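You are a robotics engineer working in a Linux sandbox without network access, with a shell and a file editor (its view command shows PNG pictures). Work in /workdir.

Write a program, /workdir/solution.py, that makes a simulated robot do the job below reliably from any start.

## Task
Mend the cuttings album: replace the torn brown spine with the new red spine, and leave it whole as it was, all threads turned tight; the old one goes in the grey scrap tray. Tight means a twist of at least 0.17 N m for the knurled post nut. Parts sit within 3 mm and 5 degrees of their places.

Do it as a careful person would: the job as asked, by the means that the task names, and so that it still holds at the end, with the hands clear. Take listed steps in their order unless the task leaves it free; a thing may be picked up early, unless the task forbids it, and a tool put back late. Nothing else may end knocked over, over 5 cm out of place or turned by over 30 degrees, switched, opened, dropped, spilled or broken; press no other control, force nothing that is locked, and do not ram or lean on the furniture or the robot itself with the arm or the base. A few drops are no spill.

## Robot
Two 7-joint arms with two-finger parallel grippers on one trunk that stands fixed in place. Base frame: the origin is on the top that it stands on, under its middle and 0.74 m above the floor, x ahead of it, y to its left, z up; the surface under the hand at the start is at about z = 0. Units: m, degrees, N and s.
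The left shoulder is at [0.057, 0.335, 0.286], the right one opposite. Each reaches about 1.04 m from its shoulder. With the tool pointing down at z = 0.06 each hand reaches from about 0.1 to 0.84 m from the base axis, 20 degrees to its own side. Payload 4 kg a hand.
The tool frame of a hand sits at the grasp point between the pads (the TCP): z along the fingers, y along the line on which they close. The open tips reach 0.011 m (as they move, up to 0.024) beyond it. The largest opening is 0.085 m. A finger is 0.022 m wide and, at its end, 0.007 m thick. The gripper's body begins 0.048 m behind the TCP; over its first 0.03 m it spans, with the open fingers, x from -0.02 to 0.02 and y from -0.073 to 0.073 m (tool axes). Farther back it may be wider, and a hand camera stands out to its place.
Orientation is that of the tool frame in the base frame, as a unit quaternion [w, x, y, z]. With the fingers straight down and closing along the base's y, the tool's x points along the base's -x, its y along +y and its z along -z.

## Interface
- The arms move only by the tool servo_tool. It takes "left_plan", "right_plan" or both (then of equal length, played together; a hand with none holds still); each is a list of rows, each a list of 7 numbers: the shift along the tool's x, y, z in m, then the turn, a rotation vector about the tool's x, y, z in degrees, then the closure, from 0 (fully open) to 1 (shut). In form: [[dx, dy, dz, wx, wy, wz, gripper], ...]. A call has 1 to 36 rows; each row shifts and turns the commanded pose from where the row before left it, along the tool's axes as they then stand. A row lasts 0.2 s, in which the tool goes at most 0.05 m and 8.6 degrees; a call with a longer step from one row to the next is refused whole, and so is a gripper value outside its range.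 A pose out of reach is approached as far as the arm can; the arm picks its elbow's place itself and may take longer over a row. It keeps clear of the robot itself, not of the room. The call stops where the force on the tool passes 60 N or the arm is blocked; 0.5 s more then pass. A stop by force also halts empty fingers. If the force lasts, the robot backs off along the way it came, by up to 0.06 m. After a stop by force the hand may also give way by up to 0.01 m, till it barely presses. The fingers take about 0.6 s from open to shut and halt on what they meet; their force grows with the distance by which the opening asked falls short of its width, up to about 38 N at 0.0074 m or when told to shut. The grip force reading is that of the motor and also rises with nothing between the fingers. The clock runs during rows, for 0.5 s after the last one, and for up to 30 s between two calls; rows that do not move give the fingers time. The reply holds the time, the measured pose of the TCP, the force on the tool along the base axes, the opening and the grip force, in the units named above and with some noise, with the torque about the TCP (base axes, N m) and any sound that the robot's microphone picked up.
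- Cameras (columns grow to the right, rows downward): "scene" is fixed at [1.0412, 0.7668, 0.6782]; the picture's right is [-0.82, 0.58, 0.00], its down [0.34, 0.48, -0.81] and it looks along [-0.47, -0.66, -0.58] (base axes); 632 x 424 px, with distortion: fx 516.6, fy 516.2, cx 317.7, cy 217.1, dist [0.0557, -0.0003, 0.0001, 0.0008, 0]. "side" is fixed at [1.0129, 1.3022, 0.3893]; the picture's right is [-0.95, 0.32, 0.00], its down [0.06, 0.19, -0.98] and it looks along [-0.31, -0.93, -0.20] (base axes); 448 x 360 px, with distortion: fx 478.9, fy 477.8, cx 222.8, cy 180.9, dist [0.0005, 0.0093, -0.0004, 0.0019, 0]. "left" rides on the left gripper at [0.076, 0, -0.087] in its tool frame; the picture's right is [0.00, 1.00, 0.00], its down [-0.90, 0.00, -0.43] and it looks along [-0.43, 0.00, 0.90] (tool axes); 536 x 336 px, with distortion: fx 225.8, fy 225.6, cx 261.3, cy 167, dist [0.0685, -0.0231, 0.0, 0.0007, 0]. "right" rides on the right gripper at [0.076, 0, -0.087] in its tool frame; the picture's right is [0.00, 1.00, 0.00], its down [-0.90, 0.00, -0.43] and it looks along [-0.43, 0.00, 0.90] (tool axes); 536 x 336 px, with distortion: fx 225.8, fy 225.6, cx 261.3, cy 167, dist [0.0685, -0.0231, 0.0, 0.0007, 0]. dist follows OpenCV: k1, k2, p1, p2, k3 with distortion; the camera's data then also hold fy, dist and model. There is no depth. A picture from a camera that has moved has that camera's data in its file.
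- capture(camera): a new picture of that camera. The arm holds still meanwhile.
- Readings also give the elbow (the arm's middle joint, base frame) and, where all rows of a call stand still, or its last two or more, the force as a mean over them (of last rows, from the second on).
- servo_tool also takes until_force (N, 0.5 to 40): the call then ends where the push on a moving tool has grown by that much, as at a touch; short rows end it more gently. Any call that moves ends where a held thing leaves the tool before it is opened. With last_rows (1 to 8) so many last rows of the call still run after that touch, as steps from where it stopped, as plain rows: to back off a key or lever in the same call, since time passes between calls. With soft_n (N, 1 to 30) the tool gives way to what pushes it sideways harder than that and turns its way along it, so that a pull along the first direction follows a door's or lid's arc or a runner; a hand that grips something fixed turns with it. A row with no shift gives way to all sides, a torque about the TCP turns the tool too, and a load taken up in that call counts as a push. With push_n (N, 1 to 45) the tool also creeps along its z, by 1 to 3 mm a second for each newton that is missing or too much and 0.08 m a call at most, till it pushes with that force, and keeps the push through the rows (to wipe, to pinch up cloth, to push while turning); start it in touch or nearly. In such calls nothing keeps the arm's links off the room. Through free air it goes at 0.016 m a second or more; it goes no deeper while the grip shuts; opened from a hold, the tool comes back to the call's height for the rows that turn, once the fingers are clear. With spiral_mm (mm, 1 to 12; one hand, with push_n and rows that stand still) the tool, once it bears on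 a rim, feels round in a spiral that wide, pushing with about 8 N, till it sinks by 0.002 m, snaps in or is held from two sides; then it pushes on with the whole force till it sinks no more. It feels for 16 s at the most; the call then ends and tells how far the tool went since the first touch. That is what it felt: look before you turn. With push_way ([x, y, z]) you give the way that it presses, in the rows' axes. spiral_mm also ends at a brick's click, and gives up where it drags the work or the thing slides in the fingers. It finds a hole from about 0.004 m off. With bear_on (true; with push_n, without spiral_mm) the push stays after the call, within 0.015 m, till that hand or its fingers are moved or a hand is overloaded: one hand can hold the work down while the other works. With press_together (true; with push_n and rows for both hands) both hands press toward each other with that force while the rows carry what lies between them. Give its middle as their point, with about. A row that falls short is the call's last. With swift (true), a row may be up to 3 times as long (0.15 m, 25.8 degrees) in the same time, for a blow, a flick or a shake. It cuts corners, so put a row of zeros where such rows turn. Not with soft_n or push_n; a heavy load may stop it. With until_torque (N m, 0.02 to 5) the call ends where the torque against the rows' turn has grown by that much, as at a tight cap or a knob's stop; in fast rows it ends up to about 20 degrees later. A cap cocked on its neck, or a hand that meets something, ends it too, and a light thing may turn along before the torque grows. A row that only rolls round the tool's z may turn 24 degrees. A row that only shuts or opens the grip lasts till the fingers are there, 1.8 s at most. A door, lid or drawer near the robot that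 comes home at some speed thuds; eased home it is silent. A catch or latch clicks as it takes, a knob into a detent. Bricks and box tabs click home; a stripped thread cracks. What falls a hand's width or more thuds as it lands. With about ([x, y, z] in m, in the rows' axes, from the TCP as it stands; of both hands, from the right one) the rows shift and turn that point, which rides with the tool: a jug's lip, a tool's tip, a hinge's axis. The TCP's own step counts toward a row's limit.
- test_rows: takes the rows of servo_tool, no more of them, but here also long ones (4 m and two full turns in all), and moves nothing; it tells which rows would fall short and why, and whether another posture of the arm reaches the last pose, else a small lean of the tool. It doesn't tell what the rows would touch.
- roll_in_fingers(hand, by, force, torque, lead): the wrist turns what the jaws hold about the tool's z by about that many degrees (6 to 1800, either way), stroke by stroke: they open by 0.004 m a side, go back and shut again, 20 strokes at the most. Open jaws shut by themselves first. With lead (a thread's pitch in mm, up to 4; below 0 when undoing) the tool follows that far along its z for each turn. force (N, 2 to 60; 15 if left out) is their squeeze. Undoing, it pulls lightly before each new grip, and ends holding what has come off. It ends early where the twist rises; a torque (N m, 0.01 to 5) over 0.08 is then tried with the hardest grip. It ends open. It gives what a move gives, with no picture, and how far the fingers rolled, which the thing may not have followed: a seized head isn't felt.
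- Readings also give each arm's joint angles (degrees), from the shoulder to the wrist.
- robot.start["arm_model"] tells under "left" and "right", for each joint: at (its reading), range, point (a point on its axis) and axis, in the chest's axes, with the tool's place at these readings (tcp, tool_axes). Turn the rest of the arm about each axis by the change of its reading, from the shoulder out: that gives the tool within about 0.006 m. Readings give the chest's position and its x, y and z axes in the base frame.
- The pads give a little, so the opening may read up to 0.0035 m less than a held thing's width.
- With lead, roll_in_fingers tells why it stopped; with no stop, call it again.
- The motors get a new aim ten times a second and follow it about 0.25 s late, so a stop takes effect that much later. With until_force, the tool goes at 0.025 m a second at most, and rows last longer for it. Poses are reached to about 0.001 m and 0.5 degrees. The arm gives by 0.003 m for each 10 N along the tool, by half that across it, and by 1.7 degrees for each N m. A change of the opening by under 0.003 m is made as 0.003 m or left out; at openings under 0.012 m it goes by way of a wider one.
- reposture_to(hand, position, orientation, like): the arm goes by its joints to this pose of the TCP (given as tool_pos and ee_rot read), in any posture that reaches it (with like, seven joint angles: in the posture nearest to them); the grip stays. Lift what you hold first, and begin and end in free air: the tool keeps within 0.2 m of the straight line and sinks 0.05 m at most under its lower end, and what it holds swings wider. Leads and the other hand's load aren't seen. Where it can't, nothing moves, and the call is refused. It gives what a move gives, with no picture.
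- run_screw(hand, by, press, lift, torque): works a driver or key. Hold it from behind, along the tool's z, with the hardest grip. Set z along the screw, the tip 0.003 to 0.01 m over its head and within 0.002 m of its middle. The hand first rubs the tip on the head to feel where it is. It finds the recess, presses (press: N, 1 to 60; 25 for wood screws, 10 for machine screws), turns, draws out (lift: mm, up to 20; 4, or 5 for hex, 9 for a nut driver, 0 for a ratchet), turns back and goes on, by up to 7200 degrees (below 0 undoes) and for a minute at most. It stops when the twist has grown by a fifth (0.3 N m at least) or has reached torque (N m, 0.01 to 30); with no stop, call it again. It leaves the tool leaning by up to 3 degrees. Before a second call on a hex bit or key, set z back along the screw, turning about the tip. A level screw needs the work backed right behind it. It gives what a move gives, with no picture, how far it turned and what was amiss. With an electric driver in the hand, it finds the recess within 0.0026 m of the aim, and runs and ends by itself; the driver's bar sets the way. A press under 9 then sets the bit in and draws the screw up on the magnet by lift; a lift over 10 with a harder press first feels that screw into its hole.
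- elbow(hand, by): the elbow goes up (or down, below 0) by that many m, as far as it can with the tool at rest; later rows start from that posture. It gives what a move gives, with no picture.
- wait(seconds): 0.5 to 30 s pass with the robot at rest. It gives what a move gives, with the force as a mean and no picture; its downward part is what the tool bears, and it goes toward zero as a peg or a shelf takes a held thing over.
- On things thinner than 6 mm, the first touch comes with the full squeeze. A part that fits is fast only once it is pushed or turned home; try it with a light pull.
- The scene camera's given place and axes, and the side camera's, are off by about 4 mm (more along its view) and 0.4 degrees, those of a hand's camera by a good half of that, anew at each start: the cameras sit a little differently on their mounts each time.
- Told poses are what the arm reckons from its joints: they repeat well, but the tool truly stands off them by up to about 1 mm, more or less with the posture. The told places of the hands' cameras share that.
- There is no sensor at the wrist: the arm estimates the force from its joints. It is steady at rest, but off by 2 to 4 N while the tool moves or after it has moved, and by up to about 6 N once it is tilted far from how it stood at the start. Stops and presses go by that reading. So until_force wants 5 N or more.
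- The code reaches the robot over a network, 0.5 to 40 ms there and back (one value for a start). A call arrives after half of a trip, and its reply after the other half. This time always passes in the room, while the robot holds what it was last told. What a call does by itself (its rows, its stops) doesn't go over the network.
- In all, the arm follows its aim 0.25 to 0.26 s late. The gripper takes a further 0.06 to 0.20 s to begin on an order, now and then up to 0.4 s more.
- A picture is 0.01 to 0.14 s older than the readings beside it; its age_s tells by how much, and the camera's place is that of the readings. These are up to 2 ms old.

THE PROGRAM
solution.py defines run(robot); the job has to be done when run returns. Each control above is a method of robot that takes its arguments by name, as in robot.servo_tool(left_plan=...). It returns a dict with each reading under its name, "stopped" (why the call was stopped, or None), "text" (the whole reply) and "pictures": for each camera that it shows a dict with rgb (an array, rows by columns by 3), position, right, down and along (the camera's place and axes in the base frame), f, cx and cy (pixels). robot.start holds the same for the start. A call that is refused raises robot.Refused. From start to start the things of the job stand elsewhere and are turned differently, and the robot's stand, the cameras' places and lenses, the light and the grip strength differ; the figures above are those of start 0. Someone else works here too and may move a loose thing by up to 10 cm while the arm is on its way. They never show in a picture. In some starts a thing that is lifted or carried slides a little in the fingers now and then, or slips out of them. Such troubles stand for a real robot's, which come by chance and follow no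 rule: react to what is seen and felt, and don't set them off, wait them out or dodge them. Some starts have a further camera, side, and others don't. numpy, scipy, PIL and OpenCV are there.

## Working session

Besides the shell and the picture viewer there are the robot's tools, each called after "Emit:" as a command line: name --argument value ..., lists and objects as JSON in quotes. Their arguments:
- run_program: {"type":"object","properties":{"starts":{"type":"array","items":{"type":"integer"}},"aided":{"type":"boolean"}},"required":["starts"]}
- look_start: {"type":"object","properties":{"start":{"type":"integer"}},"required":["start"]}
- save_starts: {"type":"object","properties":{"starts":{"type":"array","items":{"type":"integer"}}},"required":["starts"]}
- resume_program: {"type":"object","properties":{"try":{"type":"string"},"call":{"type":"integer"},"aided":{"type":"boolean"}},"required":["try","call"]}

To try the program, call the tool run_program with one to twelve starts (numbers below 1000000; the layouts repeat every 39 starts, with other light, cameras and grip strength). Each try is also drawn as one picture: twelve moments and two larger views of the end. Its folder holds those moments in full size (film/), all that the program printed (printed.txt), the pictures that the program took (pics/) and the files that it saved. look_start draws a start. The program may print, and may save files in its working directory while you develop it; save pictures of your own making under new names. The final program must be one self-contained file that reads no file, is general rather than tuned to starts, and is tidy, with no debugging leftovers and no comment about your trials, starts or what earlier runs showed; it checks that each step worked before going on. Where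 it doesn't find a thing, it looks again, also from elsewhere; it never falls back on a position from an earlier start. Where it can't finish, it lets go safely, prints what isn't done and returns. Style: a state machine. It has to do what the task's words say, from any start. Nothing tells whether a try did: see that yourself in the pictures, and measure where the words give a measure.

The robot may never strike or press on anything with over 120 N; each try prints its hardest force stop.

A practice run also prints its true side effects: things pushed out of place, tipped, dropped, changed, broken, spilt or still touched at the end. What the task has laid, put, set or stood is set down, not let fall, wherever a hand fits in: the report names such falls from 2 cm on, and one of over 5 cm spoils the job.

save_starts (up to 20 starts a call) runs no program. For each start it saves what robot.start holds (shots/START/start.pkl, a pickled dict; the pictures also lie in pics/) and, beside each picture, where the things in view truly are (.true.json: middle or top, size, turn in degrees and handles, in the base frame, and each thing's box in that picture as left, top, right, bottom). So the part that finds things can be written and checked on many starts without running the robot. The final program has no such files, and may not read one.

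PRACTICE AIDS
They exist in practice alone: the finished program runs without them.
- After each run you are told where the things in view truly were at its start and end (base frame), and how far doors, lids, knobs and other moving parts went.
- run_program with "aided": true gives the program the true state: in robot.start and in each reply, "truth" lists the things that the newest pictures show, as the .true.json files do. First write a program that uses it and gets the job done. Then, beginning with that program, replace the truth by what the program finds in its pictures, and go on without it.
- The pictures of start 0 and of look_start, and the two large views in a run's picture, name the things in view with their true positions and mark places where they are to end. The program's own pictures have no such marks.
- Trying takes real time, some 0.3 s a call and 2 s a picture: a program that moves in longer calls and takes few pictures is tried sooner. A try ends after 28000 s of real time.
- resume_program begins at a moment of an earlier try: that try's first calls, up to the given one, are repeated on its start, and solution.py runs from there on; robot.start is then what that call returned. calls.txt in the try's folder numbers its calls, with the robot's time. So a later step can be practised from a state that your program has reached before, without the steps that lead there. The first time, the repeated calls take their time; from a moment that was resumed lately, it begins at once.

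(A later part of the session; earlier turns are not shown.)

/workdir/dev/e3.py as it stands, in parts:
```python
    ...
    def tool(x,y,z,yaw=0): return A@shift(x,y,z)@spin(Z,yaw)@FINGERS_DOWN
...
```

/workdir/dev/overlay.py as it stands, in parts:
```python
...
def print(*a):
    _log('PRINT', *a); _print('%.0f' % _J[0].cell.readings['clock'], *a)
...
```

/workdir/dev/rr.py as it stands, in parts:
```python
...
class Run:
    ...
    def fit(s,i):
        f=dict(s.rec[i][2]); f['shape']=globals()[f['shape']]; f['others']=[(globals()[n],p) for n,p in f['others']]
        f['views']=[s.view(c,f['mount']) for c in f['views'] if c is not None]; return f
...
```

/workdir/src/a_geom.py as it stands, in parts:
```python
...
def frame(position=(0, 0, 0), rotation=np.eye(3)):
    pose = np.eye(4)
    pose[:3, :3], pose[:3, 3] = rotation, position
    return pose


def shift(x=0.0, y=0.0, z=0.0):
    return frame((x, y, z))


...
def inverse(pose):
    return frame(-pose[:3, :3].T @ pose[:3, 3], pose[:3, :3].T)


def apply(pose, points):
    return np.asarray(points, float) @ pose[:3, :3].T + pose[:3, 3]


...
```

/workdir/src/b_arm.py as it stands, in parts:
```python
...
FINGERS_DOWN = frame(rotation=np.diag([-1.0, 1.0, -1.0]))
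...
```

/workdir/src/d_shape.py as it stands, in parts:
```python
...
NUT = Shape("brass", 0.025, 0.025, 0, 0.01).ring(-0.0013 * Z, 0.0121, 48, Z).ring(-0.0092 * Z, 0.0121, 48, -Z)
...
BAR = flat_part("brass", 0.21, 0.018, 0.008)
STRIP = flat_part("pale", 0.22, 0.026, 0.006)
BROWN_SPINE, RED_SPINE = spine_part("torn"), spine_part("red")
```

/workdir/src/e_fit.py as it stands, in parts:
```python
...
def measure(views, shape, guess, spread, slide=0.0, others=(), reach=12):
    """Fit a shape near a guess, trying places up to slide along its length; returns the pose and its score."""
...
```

View /workdir/tmp/o.png

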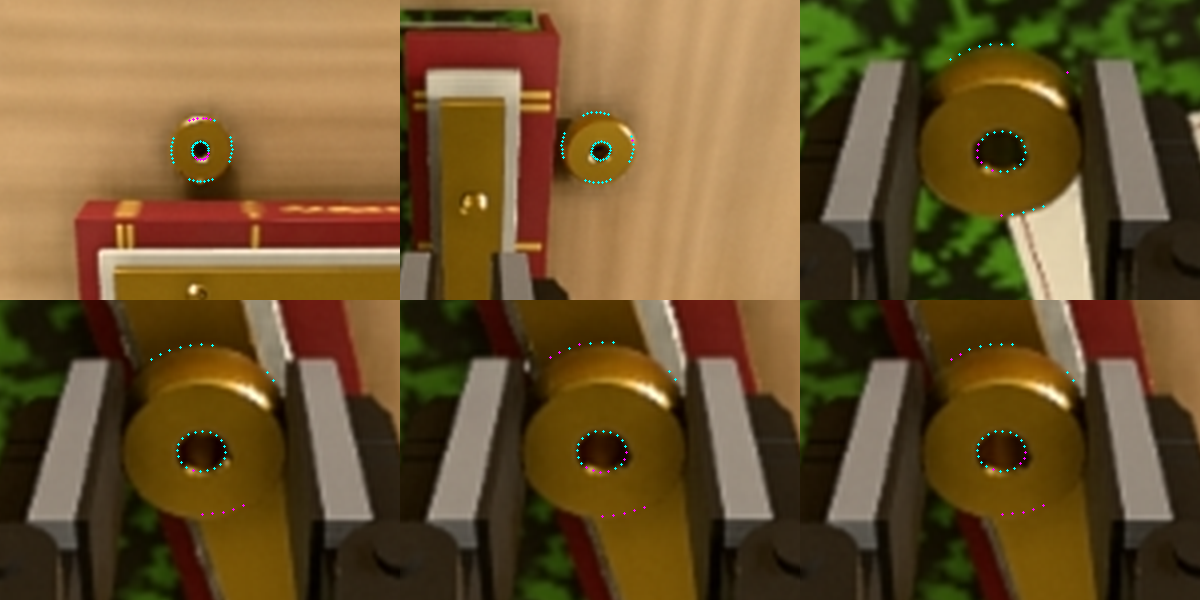

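```bash
cd /workdir && cat > tmp/b3.py <<'E'
exec(open('/workdir/dev/rr.py').read())
NAME={'post nut':'knurled post nut','clamp bar':'brass clamp bar','packing strip':'packing strip','red spine':'new red spine','brown spine':'torn brown spine'}
SH={'post nut':NUT,'clamp bar':BAR,'packing strip':STRIP,'red spine':RED_SPINE,'brown spine':BROWN_SPINE}
nh=collections.Counter(); E=[]
for d in sorted(glob.glob('/workdir/runs/0*_start*')):
    if not os.path.exists(d+'/rec.pkl') or int(os.path.basename(d)[:3])<15: continue
    rec=pickle.load(open(d+'/rec.pkl','rb')); T={c:t for k,c,t in rec if k=='truth'}; V={c:t for k,c,t in rec if k=='view'}
    prev=None; k=0
    for l in open(d+'/log.txt',errors='ignore'):
        if 'release' in l or 'around' in l or 'DROP' in l or 'turned' in l: prev=None; k=0
        m=re.search(r'#(\d+)   held (\w+ \w+) (\w+) (\S+) (\S+) (\S+) y(\S+) p(\S+) r(\S+)',l)
        if not m or int(m[1]) not in T: continue
        c=int(m[1]); tool=V[c]['tool']@FINGERS_DOWN; ts=[t for t in T[c] if t['name']==NAME[m[2]] and 'centre' in t]
        if not ts: continue
        t=min(ts,key=lambda t:np.linalg.norm(t['centre']-tool[:3,3])); q=apply(inverse(tool),t['centre'])*1e3
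        P=frame(np.array([float(m[i]) for i in(4,5,6)])/1e3,Rotation.from_euler('ZYX',[float(m[i]) for i in(7,8,9)],degrees=True).as_matrix()); e=apply(P,SH[m[2]].centre)*1e3
        if m[2]=='post nut': E.append((k,*(e-q),os.path.basename(d),c))
        if prev is None: nh[m[2]]+=1
        elif np.abs(q-prev[0]).max()>1.7 or abs(t.get('tilt',0)-prev[1])>2.5: print(os.path.basename(d),c,m[2],'look',k,'true move',(q-prev[0]).round(1),'tilt',prev[1],t.get('tilt'),'est move',(e-prev[2]).round(1))
        prev=(q,t.get('tilt',0),e); k+=1
print(nh)
A=np.array([e[:4] for e in E])
for k in range(5):
    a=A[A[:,0]==k][:,1:]
    if len(a): print(k,len(a),'mean',a.mean(0).round(1),'sd',a.std(0).round(1),'max',abs(a).max(0).round(1))
print([(e[4][4:],e[5],e[0],round(e[1],1),round(e[3],1)) for e in E if abs(e[1])>2.3])
E
python3 tmp/b3.py
```

```text
015_start39 224 brown spine look 1 true move [0.1 0.9 0.2] tilt 0 7 est move [-0.  -0.2 -0.1]
015_start41 230 brown spine look 1 true move [-0.9  0.5 -0.1] tilt 1 6 est move [ 0.6  0.1 -0.2]
015_start43 235 brown spine look 1 true move [ 0.2 -0.3 -0.6] tilt 0 8 est move [ 0.5  0.7 -0.5]
015_start44 227 brown spine look 1 true move [-0.4  0.1  0.1] tilt 0 7 est move [-0.6  0.3  0.4]
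015_start44 283 red spine look 4 true move [ 0.5  0.3 -5.7] tilt 2 1 est move [ 0.5  0.2 -6. ]
015_start48 229 brown spine look 1 true move [-0.1  0.1  0.5] tilt 1 6 est move [ 0.6  0.5 -0.4]
015_start50 94 post nut look 1 true move [-1.7 -0.5 -3. ] tilt 1 1 est move [-0.8 -0.3 -2.1]
015_start50 230 brown spine look 1 true move [0.5 0.9 0.8] tilt 0 3 est move [ 0.2 -0.6 -0.3]
015_start50 317 red spine look 1 true move [-2.7 -0.5 -4.1] tilt 1 1 est move [ 0.3  0.8 -3.6]
015_start57 219 brown spine look 1 true move [-0.6 -0.1 -0.3] tilt 0 7 est move [ 0.1 -0.4 -0.1]
015_start57 271 red spine look 1 true move [ 0.5 -0.3 -1.7] tilt 1 3 est move [ 0.3 -0.1 -1.6]
015_start64 320 brown spine look 1 true move [0.1 0.3 0.6] tilt 0 8 est move [-0.3  0.4  0.4]
015_start65 261 brown spine look 1 true move [-0.5  0.1  0.2] tilt 1 8 est move [-0.7  0.8  0.7]
015_start65 343 packing strip look 1 true move [ 0.7 -0.4 -3.6] tilt 0 0 est move [-0.1 -0.  -2.5]
015_start69 241 brown spine look 1 true move [-0.2 -0.4 -0.1] tilt 0 7 est move [-0.9  0.3  0.5]
016_start42 93 post nut look 1 true move [-0.2 -0.5 -1.9] tilt 0 1 est move [-0.5 -0.3 -1.1]
016_start42 145 post nut look 1 true move [ 2.  -2.2 -0.3] tilt 0 1 est move [-0.4  0.2  0.5]
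016_start42 243 brown spine look 1 true move [ 0.1 -0.4 -4.6] tilt 1 10 est move [0. 0. 0.]
016_start42 287 red spine look 1 true move [-0.3  0.8  0.1] tilt 4 1 est move [-0.1  0.3  0.1]
016_start42 322 red spine look 1 true move [2.2 2.  0.6] tilt 0 1 est move [0.  1.  0.2]
016_start46 235 brown spine look 1 true move [ 0.2 -0.1  0.2] tilt 0 7 est move [ 0.6 -0.1 -0.1]
016_start47 266 brown spine look 1 true move [-0.1  0.1  0.1] tilt 0 6 est move [-1.7 -0.4  0.8]
016_start49 240 brown spine look 1 true move [-0.3 -0.4  0.1] tilt 0 4 est move [ 0.   0.3 -0.1]
016_start49 324 red spine look 1 true move [-0.1  0.6 -5.8] tilt 1 2 est move [-0.3  0.5 -4.6]
016_start51 234 brown spine look 1 true move [ 0.4 -0.3 -0.3] tilt 0 8 est move [ 0.  -0.7 -0.2]
016_start52 294 brown spine look 1 true move [-0.3 -0.4  0.1] tilt 1 7 est move [0.1 0.  0.2]
016_start52 336 red spine look 1 true move [-0.   0.4 -3.6] tilt 0 0 est move [-0.3  0.3 -2.8]
016_start53 245 brown spine look 1 true move [ 0.9  0.1 -0.2] tilt 0 3 est move [ 0.1 -0.5 -0. ]
016_start54 240 brown spine look 1 true move [ 0.8  0.2 -0.6] tilt 0 7 est move [ 0.5  0.6 -0.6]
016_start55 94 post nut look 1 true move [ 0.8  0.6 -4.1] tilt 0 1 est move [ 0.2  0.  -3.1]
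016_start55 236 brown spine look 1 true move [-0.   0.6 -0.7] tilt 0 7 est move [ 0.7  0.6 -0.3]
016_start55 280 red spine look 1 true move [-0.2 -0.7 -4. ] tilt 1 7 est move [-0.7  0.3 -3.4]
016_start56 238 brown spine look 1 true move [ 0.6 -0.5  1. ] tilt 0 4 est move [ 0.  -0.7  0.2]
016_start58 220 brown spine look 1 true move [ 0.2 -0.6 -0.2] tilt 0 8 est move [-0.2 -0.   0.2]
017_start59 311 brown spine look 1 true move [ 0.3  0.2 -3.8] tilt 0 8 est move [ 0.1 -0.3 -3.8]
017_start60 385 brown spine look 1 true move [-0.2 -0.3 -0.4] tilt 2 5 est move [ 0.1  0.  -0.2]
017_start67 279 brown spine look 1 true move [-0.2 -0.4 -0. ] tilt 0 8 est move [-0.2  0.2  0.2]
017_start68 92 post nut look 1 true move [-1.3 -1.8 -0.5] tilt 0 1 est move [ 0.8 -0.2 -1.2]
017_start68 138 post nut look 1 true move [ 0.8 -1.2 -4.9] tilt 0 2 est move [ 0.1 -0.3 -3.6]
017_start68 236 brown spine look 1 true move [ 0.3 -0.7 -0.1] tilt 0 6 est move [ 0.4  0.2 -0.1]
017_start68 281 red spine look 1 true move [-1.2  0.4 -2.2] tilt 0 5 est move [ 0.1  0.1 -2.2]
017_start70 304 brown spine look 1 true move [ 0.4 -0.6  0.7] tilt 0 6 est move [-0.1  0.4  0.3]
017_start72 480 brown spine look 1 true move [0.5 0.3 0.3] tilt 0 7 est move [ 0.6  0.3 -0.3]
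017_start73 365 brown spine look 1 true move [-0.3  0.3  0.6] tilt 0 8 est move [ 0.7  0.9 -0.6]
018_start59 136 post nut look 1 true move [-0.5 -0.1 -2.9] tilt 0 1 est move [-2.9  0.1  1.8]
018_start59 358 brown spine look 1 true move [ 0.1  0.4 -0.1] tilt 5 1 est move [ 0.   0.3 -0.3]
018_start59 536 red spine look 1 true move [ 0.4  0.1 -0.8] tilt 172 90 est move [0.8 0.4 0.4]
018_start59 750 clamp bar look 4 true move [-0.1 -0.  -2.5] tilt 1 0 est move [ 0.2 -0.1 -3.5]
018_start62 87 post nut look 1 true move [-0.3 -1.7  0.2] tilt 1 1 est move [-0.8  0.   0.4]
018_start63 464 red spine look 1 true move [-1.4 -1.   0.5] tilt 1 5 est move [ 0.1  0.  -0. ]
018_start66 289 brown spine look 1 true move [ 0.2 -0.2 -0. ] tilt 4 0 est move [ 0.2  0.  -0.1]
018_start66 347 brown spine look 1 true move [-0.1 -0.1 -0.5] tilt 0 3 est move [ 0.3  2.  -0.7]
018_start68 92 post nut look 1 true move [-0.6 -0.4 -2.8] tilt 1 0 est move [ 0.5 -0.3 -3.8]
018_start72 429 red spine look 1 true move [ 1.8  1.1 -0.2] tilt 180 90 est move [-0.2  0.2 -1.9]
018_start74 226 brown spine look 1 true move [ 0.2  0.3 -0.5] tilt 0 7 est move [ 0.3  0.1 -0.1]
018_start74 798 clamp bar look 1 true move [-0.1 -0.6 -2.2] tilt 0 0 est move [ 0.   0.1 -3.5]
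018_start75 377 red spine look 1 true move [-0.6 -0.5 -3.3] tilt 179 90 est move [-1.2  0.3 -3.8]
019_start41 238 brown spine look 1 true move [-0.3  0.1  0.2] tilt 0 5 est move [ 0.6  0.2 -0.2]
019_start41 530 red spine look 1 true move [ 1.7 -1.2 -1.9] tilt 88 90 est move [ 1.  -0.1 -1.3]
019_start41 681 red spine look 1 true move [-0.5 -0.  -1.9] tilt 1 1 est move [-0.2 -0.1 -1.9]
019_start41 788 clamp bar look 1 true move [ 0.1  0.2 -2.3] tilt 0 0 est move [-0.   0.1 -3.3]
019_start48 499 brown spine look 1 true move [0.1 0.2 0.8] tilt 89 94 est move [0. 0. 0.]
019_start52 234 brown spine look 1 true move [ 0.6 -0.3  0.2] tilt 0 7 est move [-0.1  0.1  0.2]
019_start52 380 red spine look 1 true move [-0.9 -0.7 -0.7] tilt 180 91 est move [ 0.3 -0.  -0.8]
019_start52 804 red spine look 1 true move [ 0.8 -0.7 -1.5] tilt 8 3 est move [ 1.3 -0.  -1.6]
019_start56 465 red spine look 1 true move [-0.8  0.2 -0.1] tilt 180 90 est move [0.1 0.1 0. ]
019_start58 216 brown spine look 1 true move [-0.9 -0.   0.7] tilt 1 9 est move [-0.2 -0.2  0.4]
019_start61 232 brown spine look 1 true move [ 0.6  0.4 -0.2] tilt 0 3 est move [ 0.1 -0.1  0. ]
019_start61 396 red spine look 1 true move [0.5 0.3 0.3] tilt 179 90 est move [-0.8  0.1  0.1]
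019_start62 233 brown spine look 1 true move [-0.4 -0.5  0. ] tilt 0 8 est move [-0.1 -0.7  0.1]
019_start62 601 red spine look 1 true move [0.7 0.7 0.1] tilt 180 90 est move [-0.4 -0.1 -2.3]
019_start65 138 post nut look 1 true move [ 0.1 -0.6 -2.3] tilt 0 0 est move [ 0.1 -0.1 -2.3]
019_start65 387 red spine look 1 true move [-1.1  0.5 -0.8] tilt 180 90 est move [ 0.9 -0.  -1.4]
019_start66 397 red spine look 1 true move [ 0.1  0.1 -0.3] tilt 179 89 est move [-0.1  0.   1.4]
019_start66 685 red spine look 1 true move [-0.9 -0.2 -0.2] tilt 86 90 est move [-0.4 -0.2 -0.1]
019_start68 94 post nut look 1 true move [ 0.1 -1.5 -3.9] tilt 0 0 est move [ 0.4 -0.2 -3. ]
019_start68 285 brown spine look 1 true move [-0.   0.4  0.8] tilt 1 4 est move [ 0.3  0.2 -0.1]
019_start68 483 red spine look 1 true move [-2.2  0.5 -0.5] tilt 1 1 est move [-0.1 -0.1  0.1]
020_start101 230 brown spine look 1 true move [0.4 0.6 0. ] tilt 0 7 est move [-0.2 -0.6 -0.1]
020_start104 225 brown spine look 1 true move [-0.3  0.2  0.6] tilt 0 8 est move [-0.   0.1  0.1]
020_start108 247 brown spine look 1 true move [ 0.1  0.6 -0.1] tilt 1 8 est move [ 0.3 -0.9 -0.3]
020_start109 229 brown spine look 1 true move [ 0.2  0.  -0.4] tilt 0 8 est move [ 0.1 -0.6 -0. ]
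020_start111 142 post nut look 1 true move [ 0.4 -0.  -1.9] tilt 0 0 est move [-0.5 -0.8 -0.5]
020_start111 237 brown spine look 1 true move [ 0.6  0.6 -0.7] tilt 0 6 est move [-0.1  0.2  0. ]
020_start112 238 brown spine look 1 true move [ 0.   0.4 -0.2] tilt 0 9 est move [ 0.5  0.8 -0.5]
020_start114 283 brown spine look 1 true move [ 0.3  0.3 -1. ] tilt 1 6 est move [-0.3  0.1  0.1]
020_start76 232 brown spine look 1 true move [-0.3 -1.   0.4] tilt 0 7 est move [ 0.4  0.4 -0.3]
020_start77 95 post nut look 1 true move [-1.9 -0.7 -0.9] tilt 0 0 est move [-0.8 -0.3  1.8]
020_start77 241 brown spine look 1 true move [ 0.3 -1.  -0.4] tilt 0 7 est move [0.1 0.2 0.2]
020_start78 226 brown spine look 1 true move [-0.7 -0.2  0.1] tilt 1 7 est move [-0.   0.4  0.2]
020_start80 241 brown spine look 1 true move [-0.1 -0.5  0.5] tilt 0 7 est move [ 0.7  0.4 -0.3]
020_start92 144 post nut look 1 true move [-0.5 -2.  -0.4] tilt 1 1 est move [ 0.5 -0.1 -1.4]
020_start92 230 brown spine look 1 true move [0.2 0.6 0.2] tilt 1 6 est move [-0.1 -0.1  0.2]
020_start92 304 red spine look 1 true move [1.7 0.1 1. ] tilt 0 1 est move [ 0.7  0.7 -0.9]
020_start92 514 post nut look 6 true move [-2.1  0.2  1.3] tilt 0 1 est move [-0.2  0.2 -1.2]
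021_start120 301 brown spine look 1 true move [-0.6  0.   0.8] tilt 0 8 est move [-0.1  0.   0.2]
021_start120 402 red spine look 1 true move [ 0.7 -1.2  0.1] tilt 5 1 est move [-0.6  0.1  0.2]
021_start122 345 brown spine look 1 true move [ 0.2 -0.4 -0.5] tilt 0 8 est move [-0.2  0.1  0.2]
021_start122 432 red spine look 1 true move [ 0.8 -0.1 -0. ] tilt 180 89 est move [-0.7 -0.5  1. ]
021_start125 362 brown spine look 1 true move [-0.5 -0.   0.1] tilt 0 9 est move [ 0.2  0.8 -0.3]
021_start128 536 red spine look 1 true move [-1.   0.3  0.2] tilt 179 90 est move [-0.  -0.5 -0.1]
021_start132 465 brown spine look 1 true move [ 0.4  0.7 -0.5] tilt 1 8 est move [ 0.5  0.9 -0.5]
021_start132 602 red spine look 1 true move [1.7 0.5 0.1] tilt 179 90 est move [ 0.2  0.2 -0.3]
021_start140 92 post nut look 1 true move [-1.   2.1  0.4] tilt 1 1 est move [ 0.5 -0.6 -1.2]
021_start140 136 post nut look 1 true move [-1.1  2.7  0.3] tilt 1 1 est move [ 0.5  0.3 -1.2]
021_start140 255 brown spine look 1 true move [0.6 0.6 0.3] tilt 1 6 est move [ 0.  -0.5  0. ]
021_start140 362 red spine look 1 true move [-2.6 -1.6  0.1] tilt 1 1 est move [ 0.5  0.6 -0.1]
021_start142 358 brown spine look 1 true move [ 0.2 -0.4  0.1] tilt 92 95 est move [-0.   1.5  1.2]
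021_start151 303 brown spine look 1 true move [0.4 0.2 0. ] tilt 0 7 est move [ 0.6  0.6 -0.5]
021_start153 354 brown spine look 1 true move [-0.  -0.7  0.3] tilt 0 6 est move [ 0.5  0.1 -0.2]
Counter({'post nut': 309, 'red spine': 175, 'clamp bar': 143, 'packing strip': 138, 'brown spine': 108})
0 309 mean [ 0.3 -0.  -0.8] sd [0.8 0.6 1.1] max [2.6 2.  5.2]
1 278 mean [ 0.1 -0.  -0.6] sd [0.8 0.6 1.1] max [2.4 1.7 4.1]
2 86 mean [-0.4 -0.2  0. ] sd [0.8 0.5 1. ] max [2.  1.6 2.9]
3 44 mean [-0.4 -0.1  0.1] sd [0.9 0.4 1.4] max [3.3 1.1 5.3]
4 22 mean [-0.7 -0.3  0.6] sd [0.6 0.5 1. ] max [1.6 1.2 3.6]
[('start57', 72, 0, np.float64(2.5), np.float64(-3.2)), ('start58', 86, 1, np.float64(2.4), np.float64(-3.7)), ('start70', 82, 0, np.float64(2.4), np.float64(-4.9)), ('start52', 128, 0, np.float64(2.6), np.float64(-5.2)), ('start92', 487, 3, np.float64(-2.4), np.float64(4.9)), ('start92', 520, 7, np.float64(2.9), np.float64(-3.2)), ('start92', 527, 8, np.float64(4.6), np.float64(-6.4)), ('start132', 883, 3, np.float64(3.3), np.float64(-5.3)), ('start147', 121, 0, np.float64(2.5), np.float64(-3.1))]
```

```bash
cd /workdir && cat > tmp/b4.py <<'E'
exec(open('/workdir/dev/rr.py').read())
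# chain the in-hand nut fits of FIT phase with other priors; error relative to album, in tool x/y
OPT={'old':None,'.5/3':(.0005,.003),'.8/2':(.0008,.002),'.3/3':(.0003,.003),'1/1':(.001,.001)}
E={k:[] for k in OPT}
ds=[d for d in sorted(glob.glob('/workdir/runs/0*_start*')) if os.path.exists(d+'/rec.pkl') and int(os.path.basename(d)[:3])>=16]
for d in ds[int(sys.argv[1])::2]:
    r=Run(os.path.basename(d)); T={c:t for k,c,t in r.rec if k=='truth'}; L=open(d+'/log.txt',errors='ignore').read().split('\n')
    on=False; chain=None; around=None
    for j,l in enumerate(L):
        if 'DO_UP_NUTS' in l: on=True
        if not on: continue
        m=re.search(r'around post nut (\S+) (\S+)',l)
        if m: chain={}; around=np.array([float(m[1]),float(m[2]),0])/1e3; last=None
        if 'DROP' in l or 'release' in l or 'PRINT' in l: chain=None
        m=re.search(r'#(\d+)    fit(\d+) nut hand',l)
        if m and chain is not None and int(m[1])!=last and int(m[1]) in T:
            c=last=int(m[1]); f=r.fit(int(m[2])); tool=r.v[c]['tool']
            h=next(re.search(r'held post nut \w+ (\S+) (\S+) (\S+)',x) for x in L[j:] if 'held' in x)
            al=[x[2]['pose'] for x in r.rec if x[0]=='fit' and x[1]==c and x[2]['shape']=='ALBUM' and x[2]['score']>.8]
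            tt={t['name']:t for t in T[c] if 'centre' in t}; ns=[t for t in T[c] if 'nut' in t['name']]
            for k,o in OPT.items():
                if o is None: p=apply(tool@FINGERS_DOWN,[float(h[i])/1e3 for i in(1,2,3)])
                else:
                    if k not in chain:
                        off=-f['guess'][:3,:3]@around; chain[k]=inverse(tool)@shift(*tool[:3,0]*(tool[:3,0]@off))@f['guess']
                    P,s=measure(f['views'],NUT,tool@chain[k],[o[0],o[0],o[1],0,0,0],0,f['others'],9); chain[k]=inverse(tool)@P; p=P[:3,3]
                if al and ns and 'brass clamp bar' in tt:
                    t=min(ns,key=lambda t:np.linalg.norm(t['centre']-p)); bar=np.array(tt['brass clamp bar']['centre'])
                    if np.linalg.norm((p-al[-1][:3,3])[:2])<.09 and abs(bar[2]-.05)<.002:
                        e=(p-al[-1][:3,3])-(np.array(t['centre'])+[0,0,.005]-[bar[0],bar[1],0]); E[k].append((*(e@tool[:3,:3])*1e3,os.path.basename(d),c))
pickle.dump(E,open(f'/workdir/tmp/b4_{sys.argv[1]}.pkl','wb'))
E
python3 tmp/b4.py 0 & python3 tmp/b4.py 1; wait; python3 - <<'E'
import pickle,numpy as np
A,B=(pickle.load(open(f'/workdir/tmp/b4_{i}.pkl','rb')) for i in(0,1))
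for k in A:
    L=A[k]+B[k]; a=np.array([e[:3] for e in L]); print(k,len(a),'mean',a.mean(0).round(2),'sd',a.std(0).round(2),'max',abs(a).max(0).round(1),[(e[3][4:],e[4],round(float(e[0]),1)) for e in L if abs(e[0])>2.0][:8])
E
```

```text
old 227 mean [ 0.36 -0.19  0.19] sd [1.05 0.67 1.21] max [4.5 2.  6.8] [('start132', 876, -2.9), ('start132', 883, -4.5), ('start142', 701, 2.3), ('start142', 707, 2.1), ('start142', 800, 2.2), ('start72', 766, 2.1), ('start92', 487, 3.1), ('start92', 494, 2.3)]
.5/3 227 mean [ 0.19 -0.16  0.4 ] sd [1.06 0.68 1.27] max [4.2 2.1 7. ] [('start142', 800, 2.2), ('start72', 760, 2.2), ('start72', 766, 2.4), ('start92', 481, -2.1), ('start92', 487, -2.2), ('start92', 494, -2.4), ('start92', 508, -2.9), ('start92', 514, -4.2)]
.8/2 227 mean [ 0.3  -0.19  0.23] sd [1.01 0.67 1.15] max [3.6 2.1 6. ] [('start142', 800, 2.1), ('start72', 760, 2.0), ('start72', 766, 2.3), ('start92', 494, -2.0), ('start92', 508, -2.5), ('start92', 514, -3.6), ('start92', 520, -3.5), ('start92', 527, -3.3)]
.3/3 227 mean [ 0.14 -0.1   0.47] sd [1.08 0.65 1.3 ] max [4.4 1.8 7.3] [('start142', 800, 2.2), ('start72', 760, 2.2), ('start72', 766, 2.5), ('start92', 481, -2.2), ('start92', 487, -2.3), ('start92', 494, -2.5), ('start92', 508, -2.9), ('start92', 514, -4.4)]
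1/1 227 mean [ 0.4  -0.19  0.08] sd [0.88 0.67 0.82] max [2.3 2.2 4.1] [('start142', 701, 2.2), ('start142', 800, 2.2), ('start151', 681, -2.2), ('start92', 514, -2.3), ('start92', 520, -2.2), ('start92', 527, -2.2)]
```

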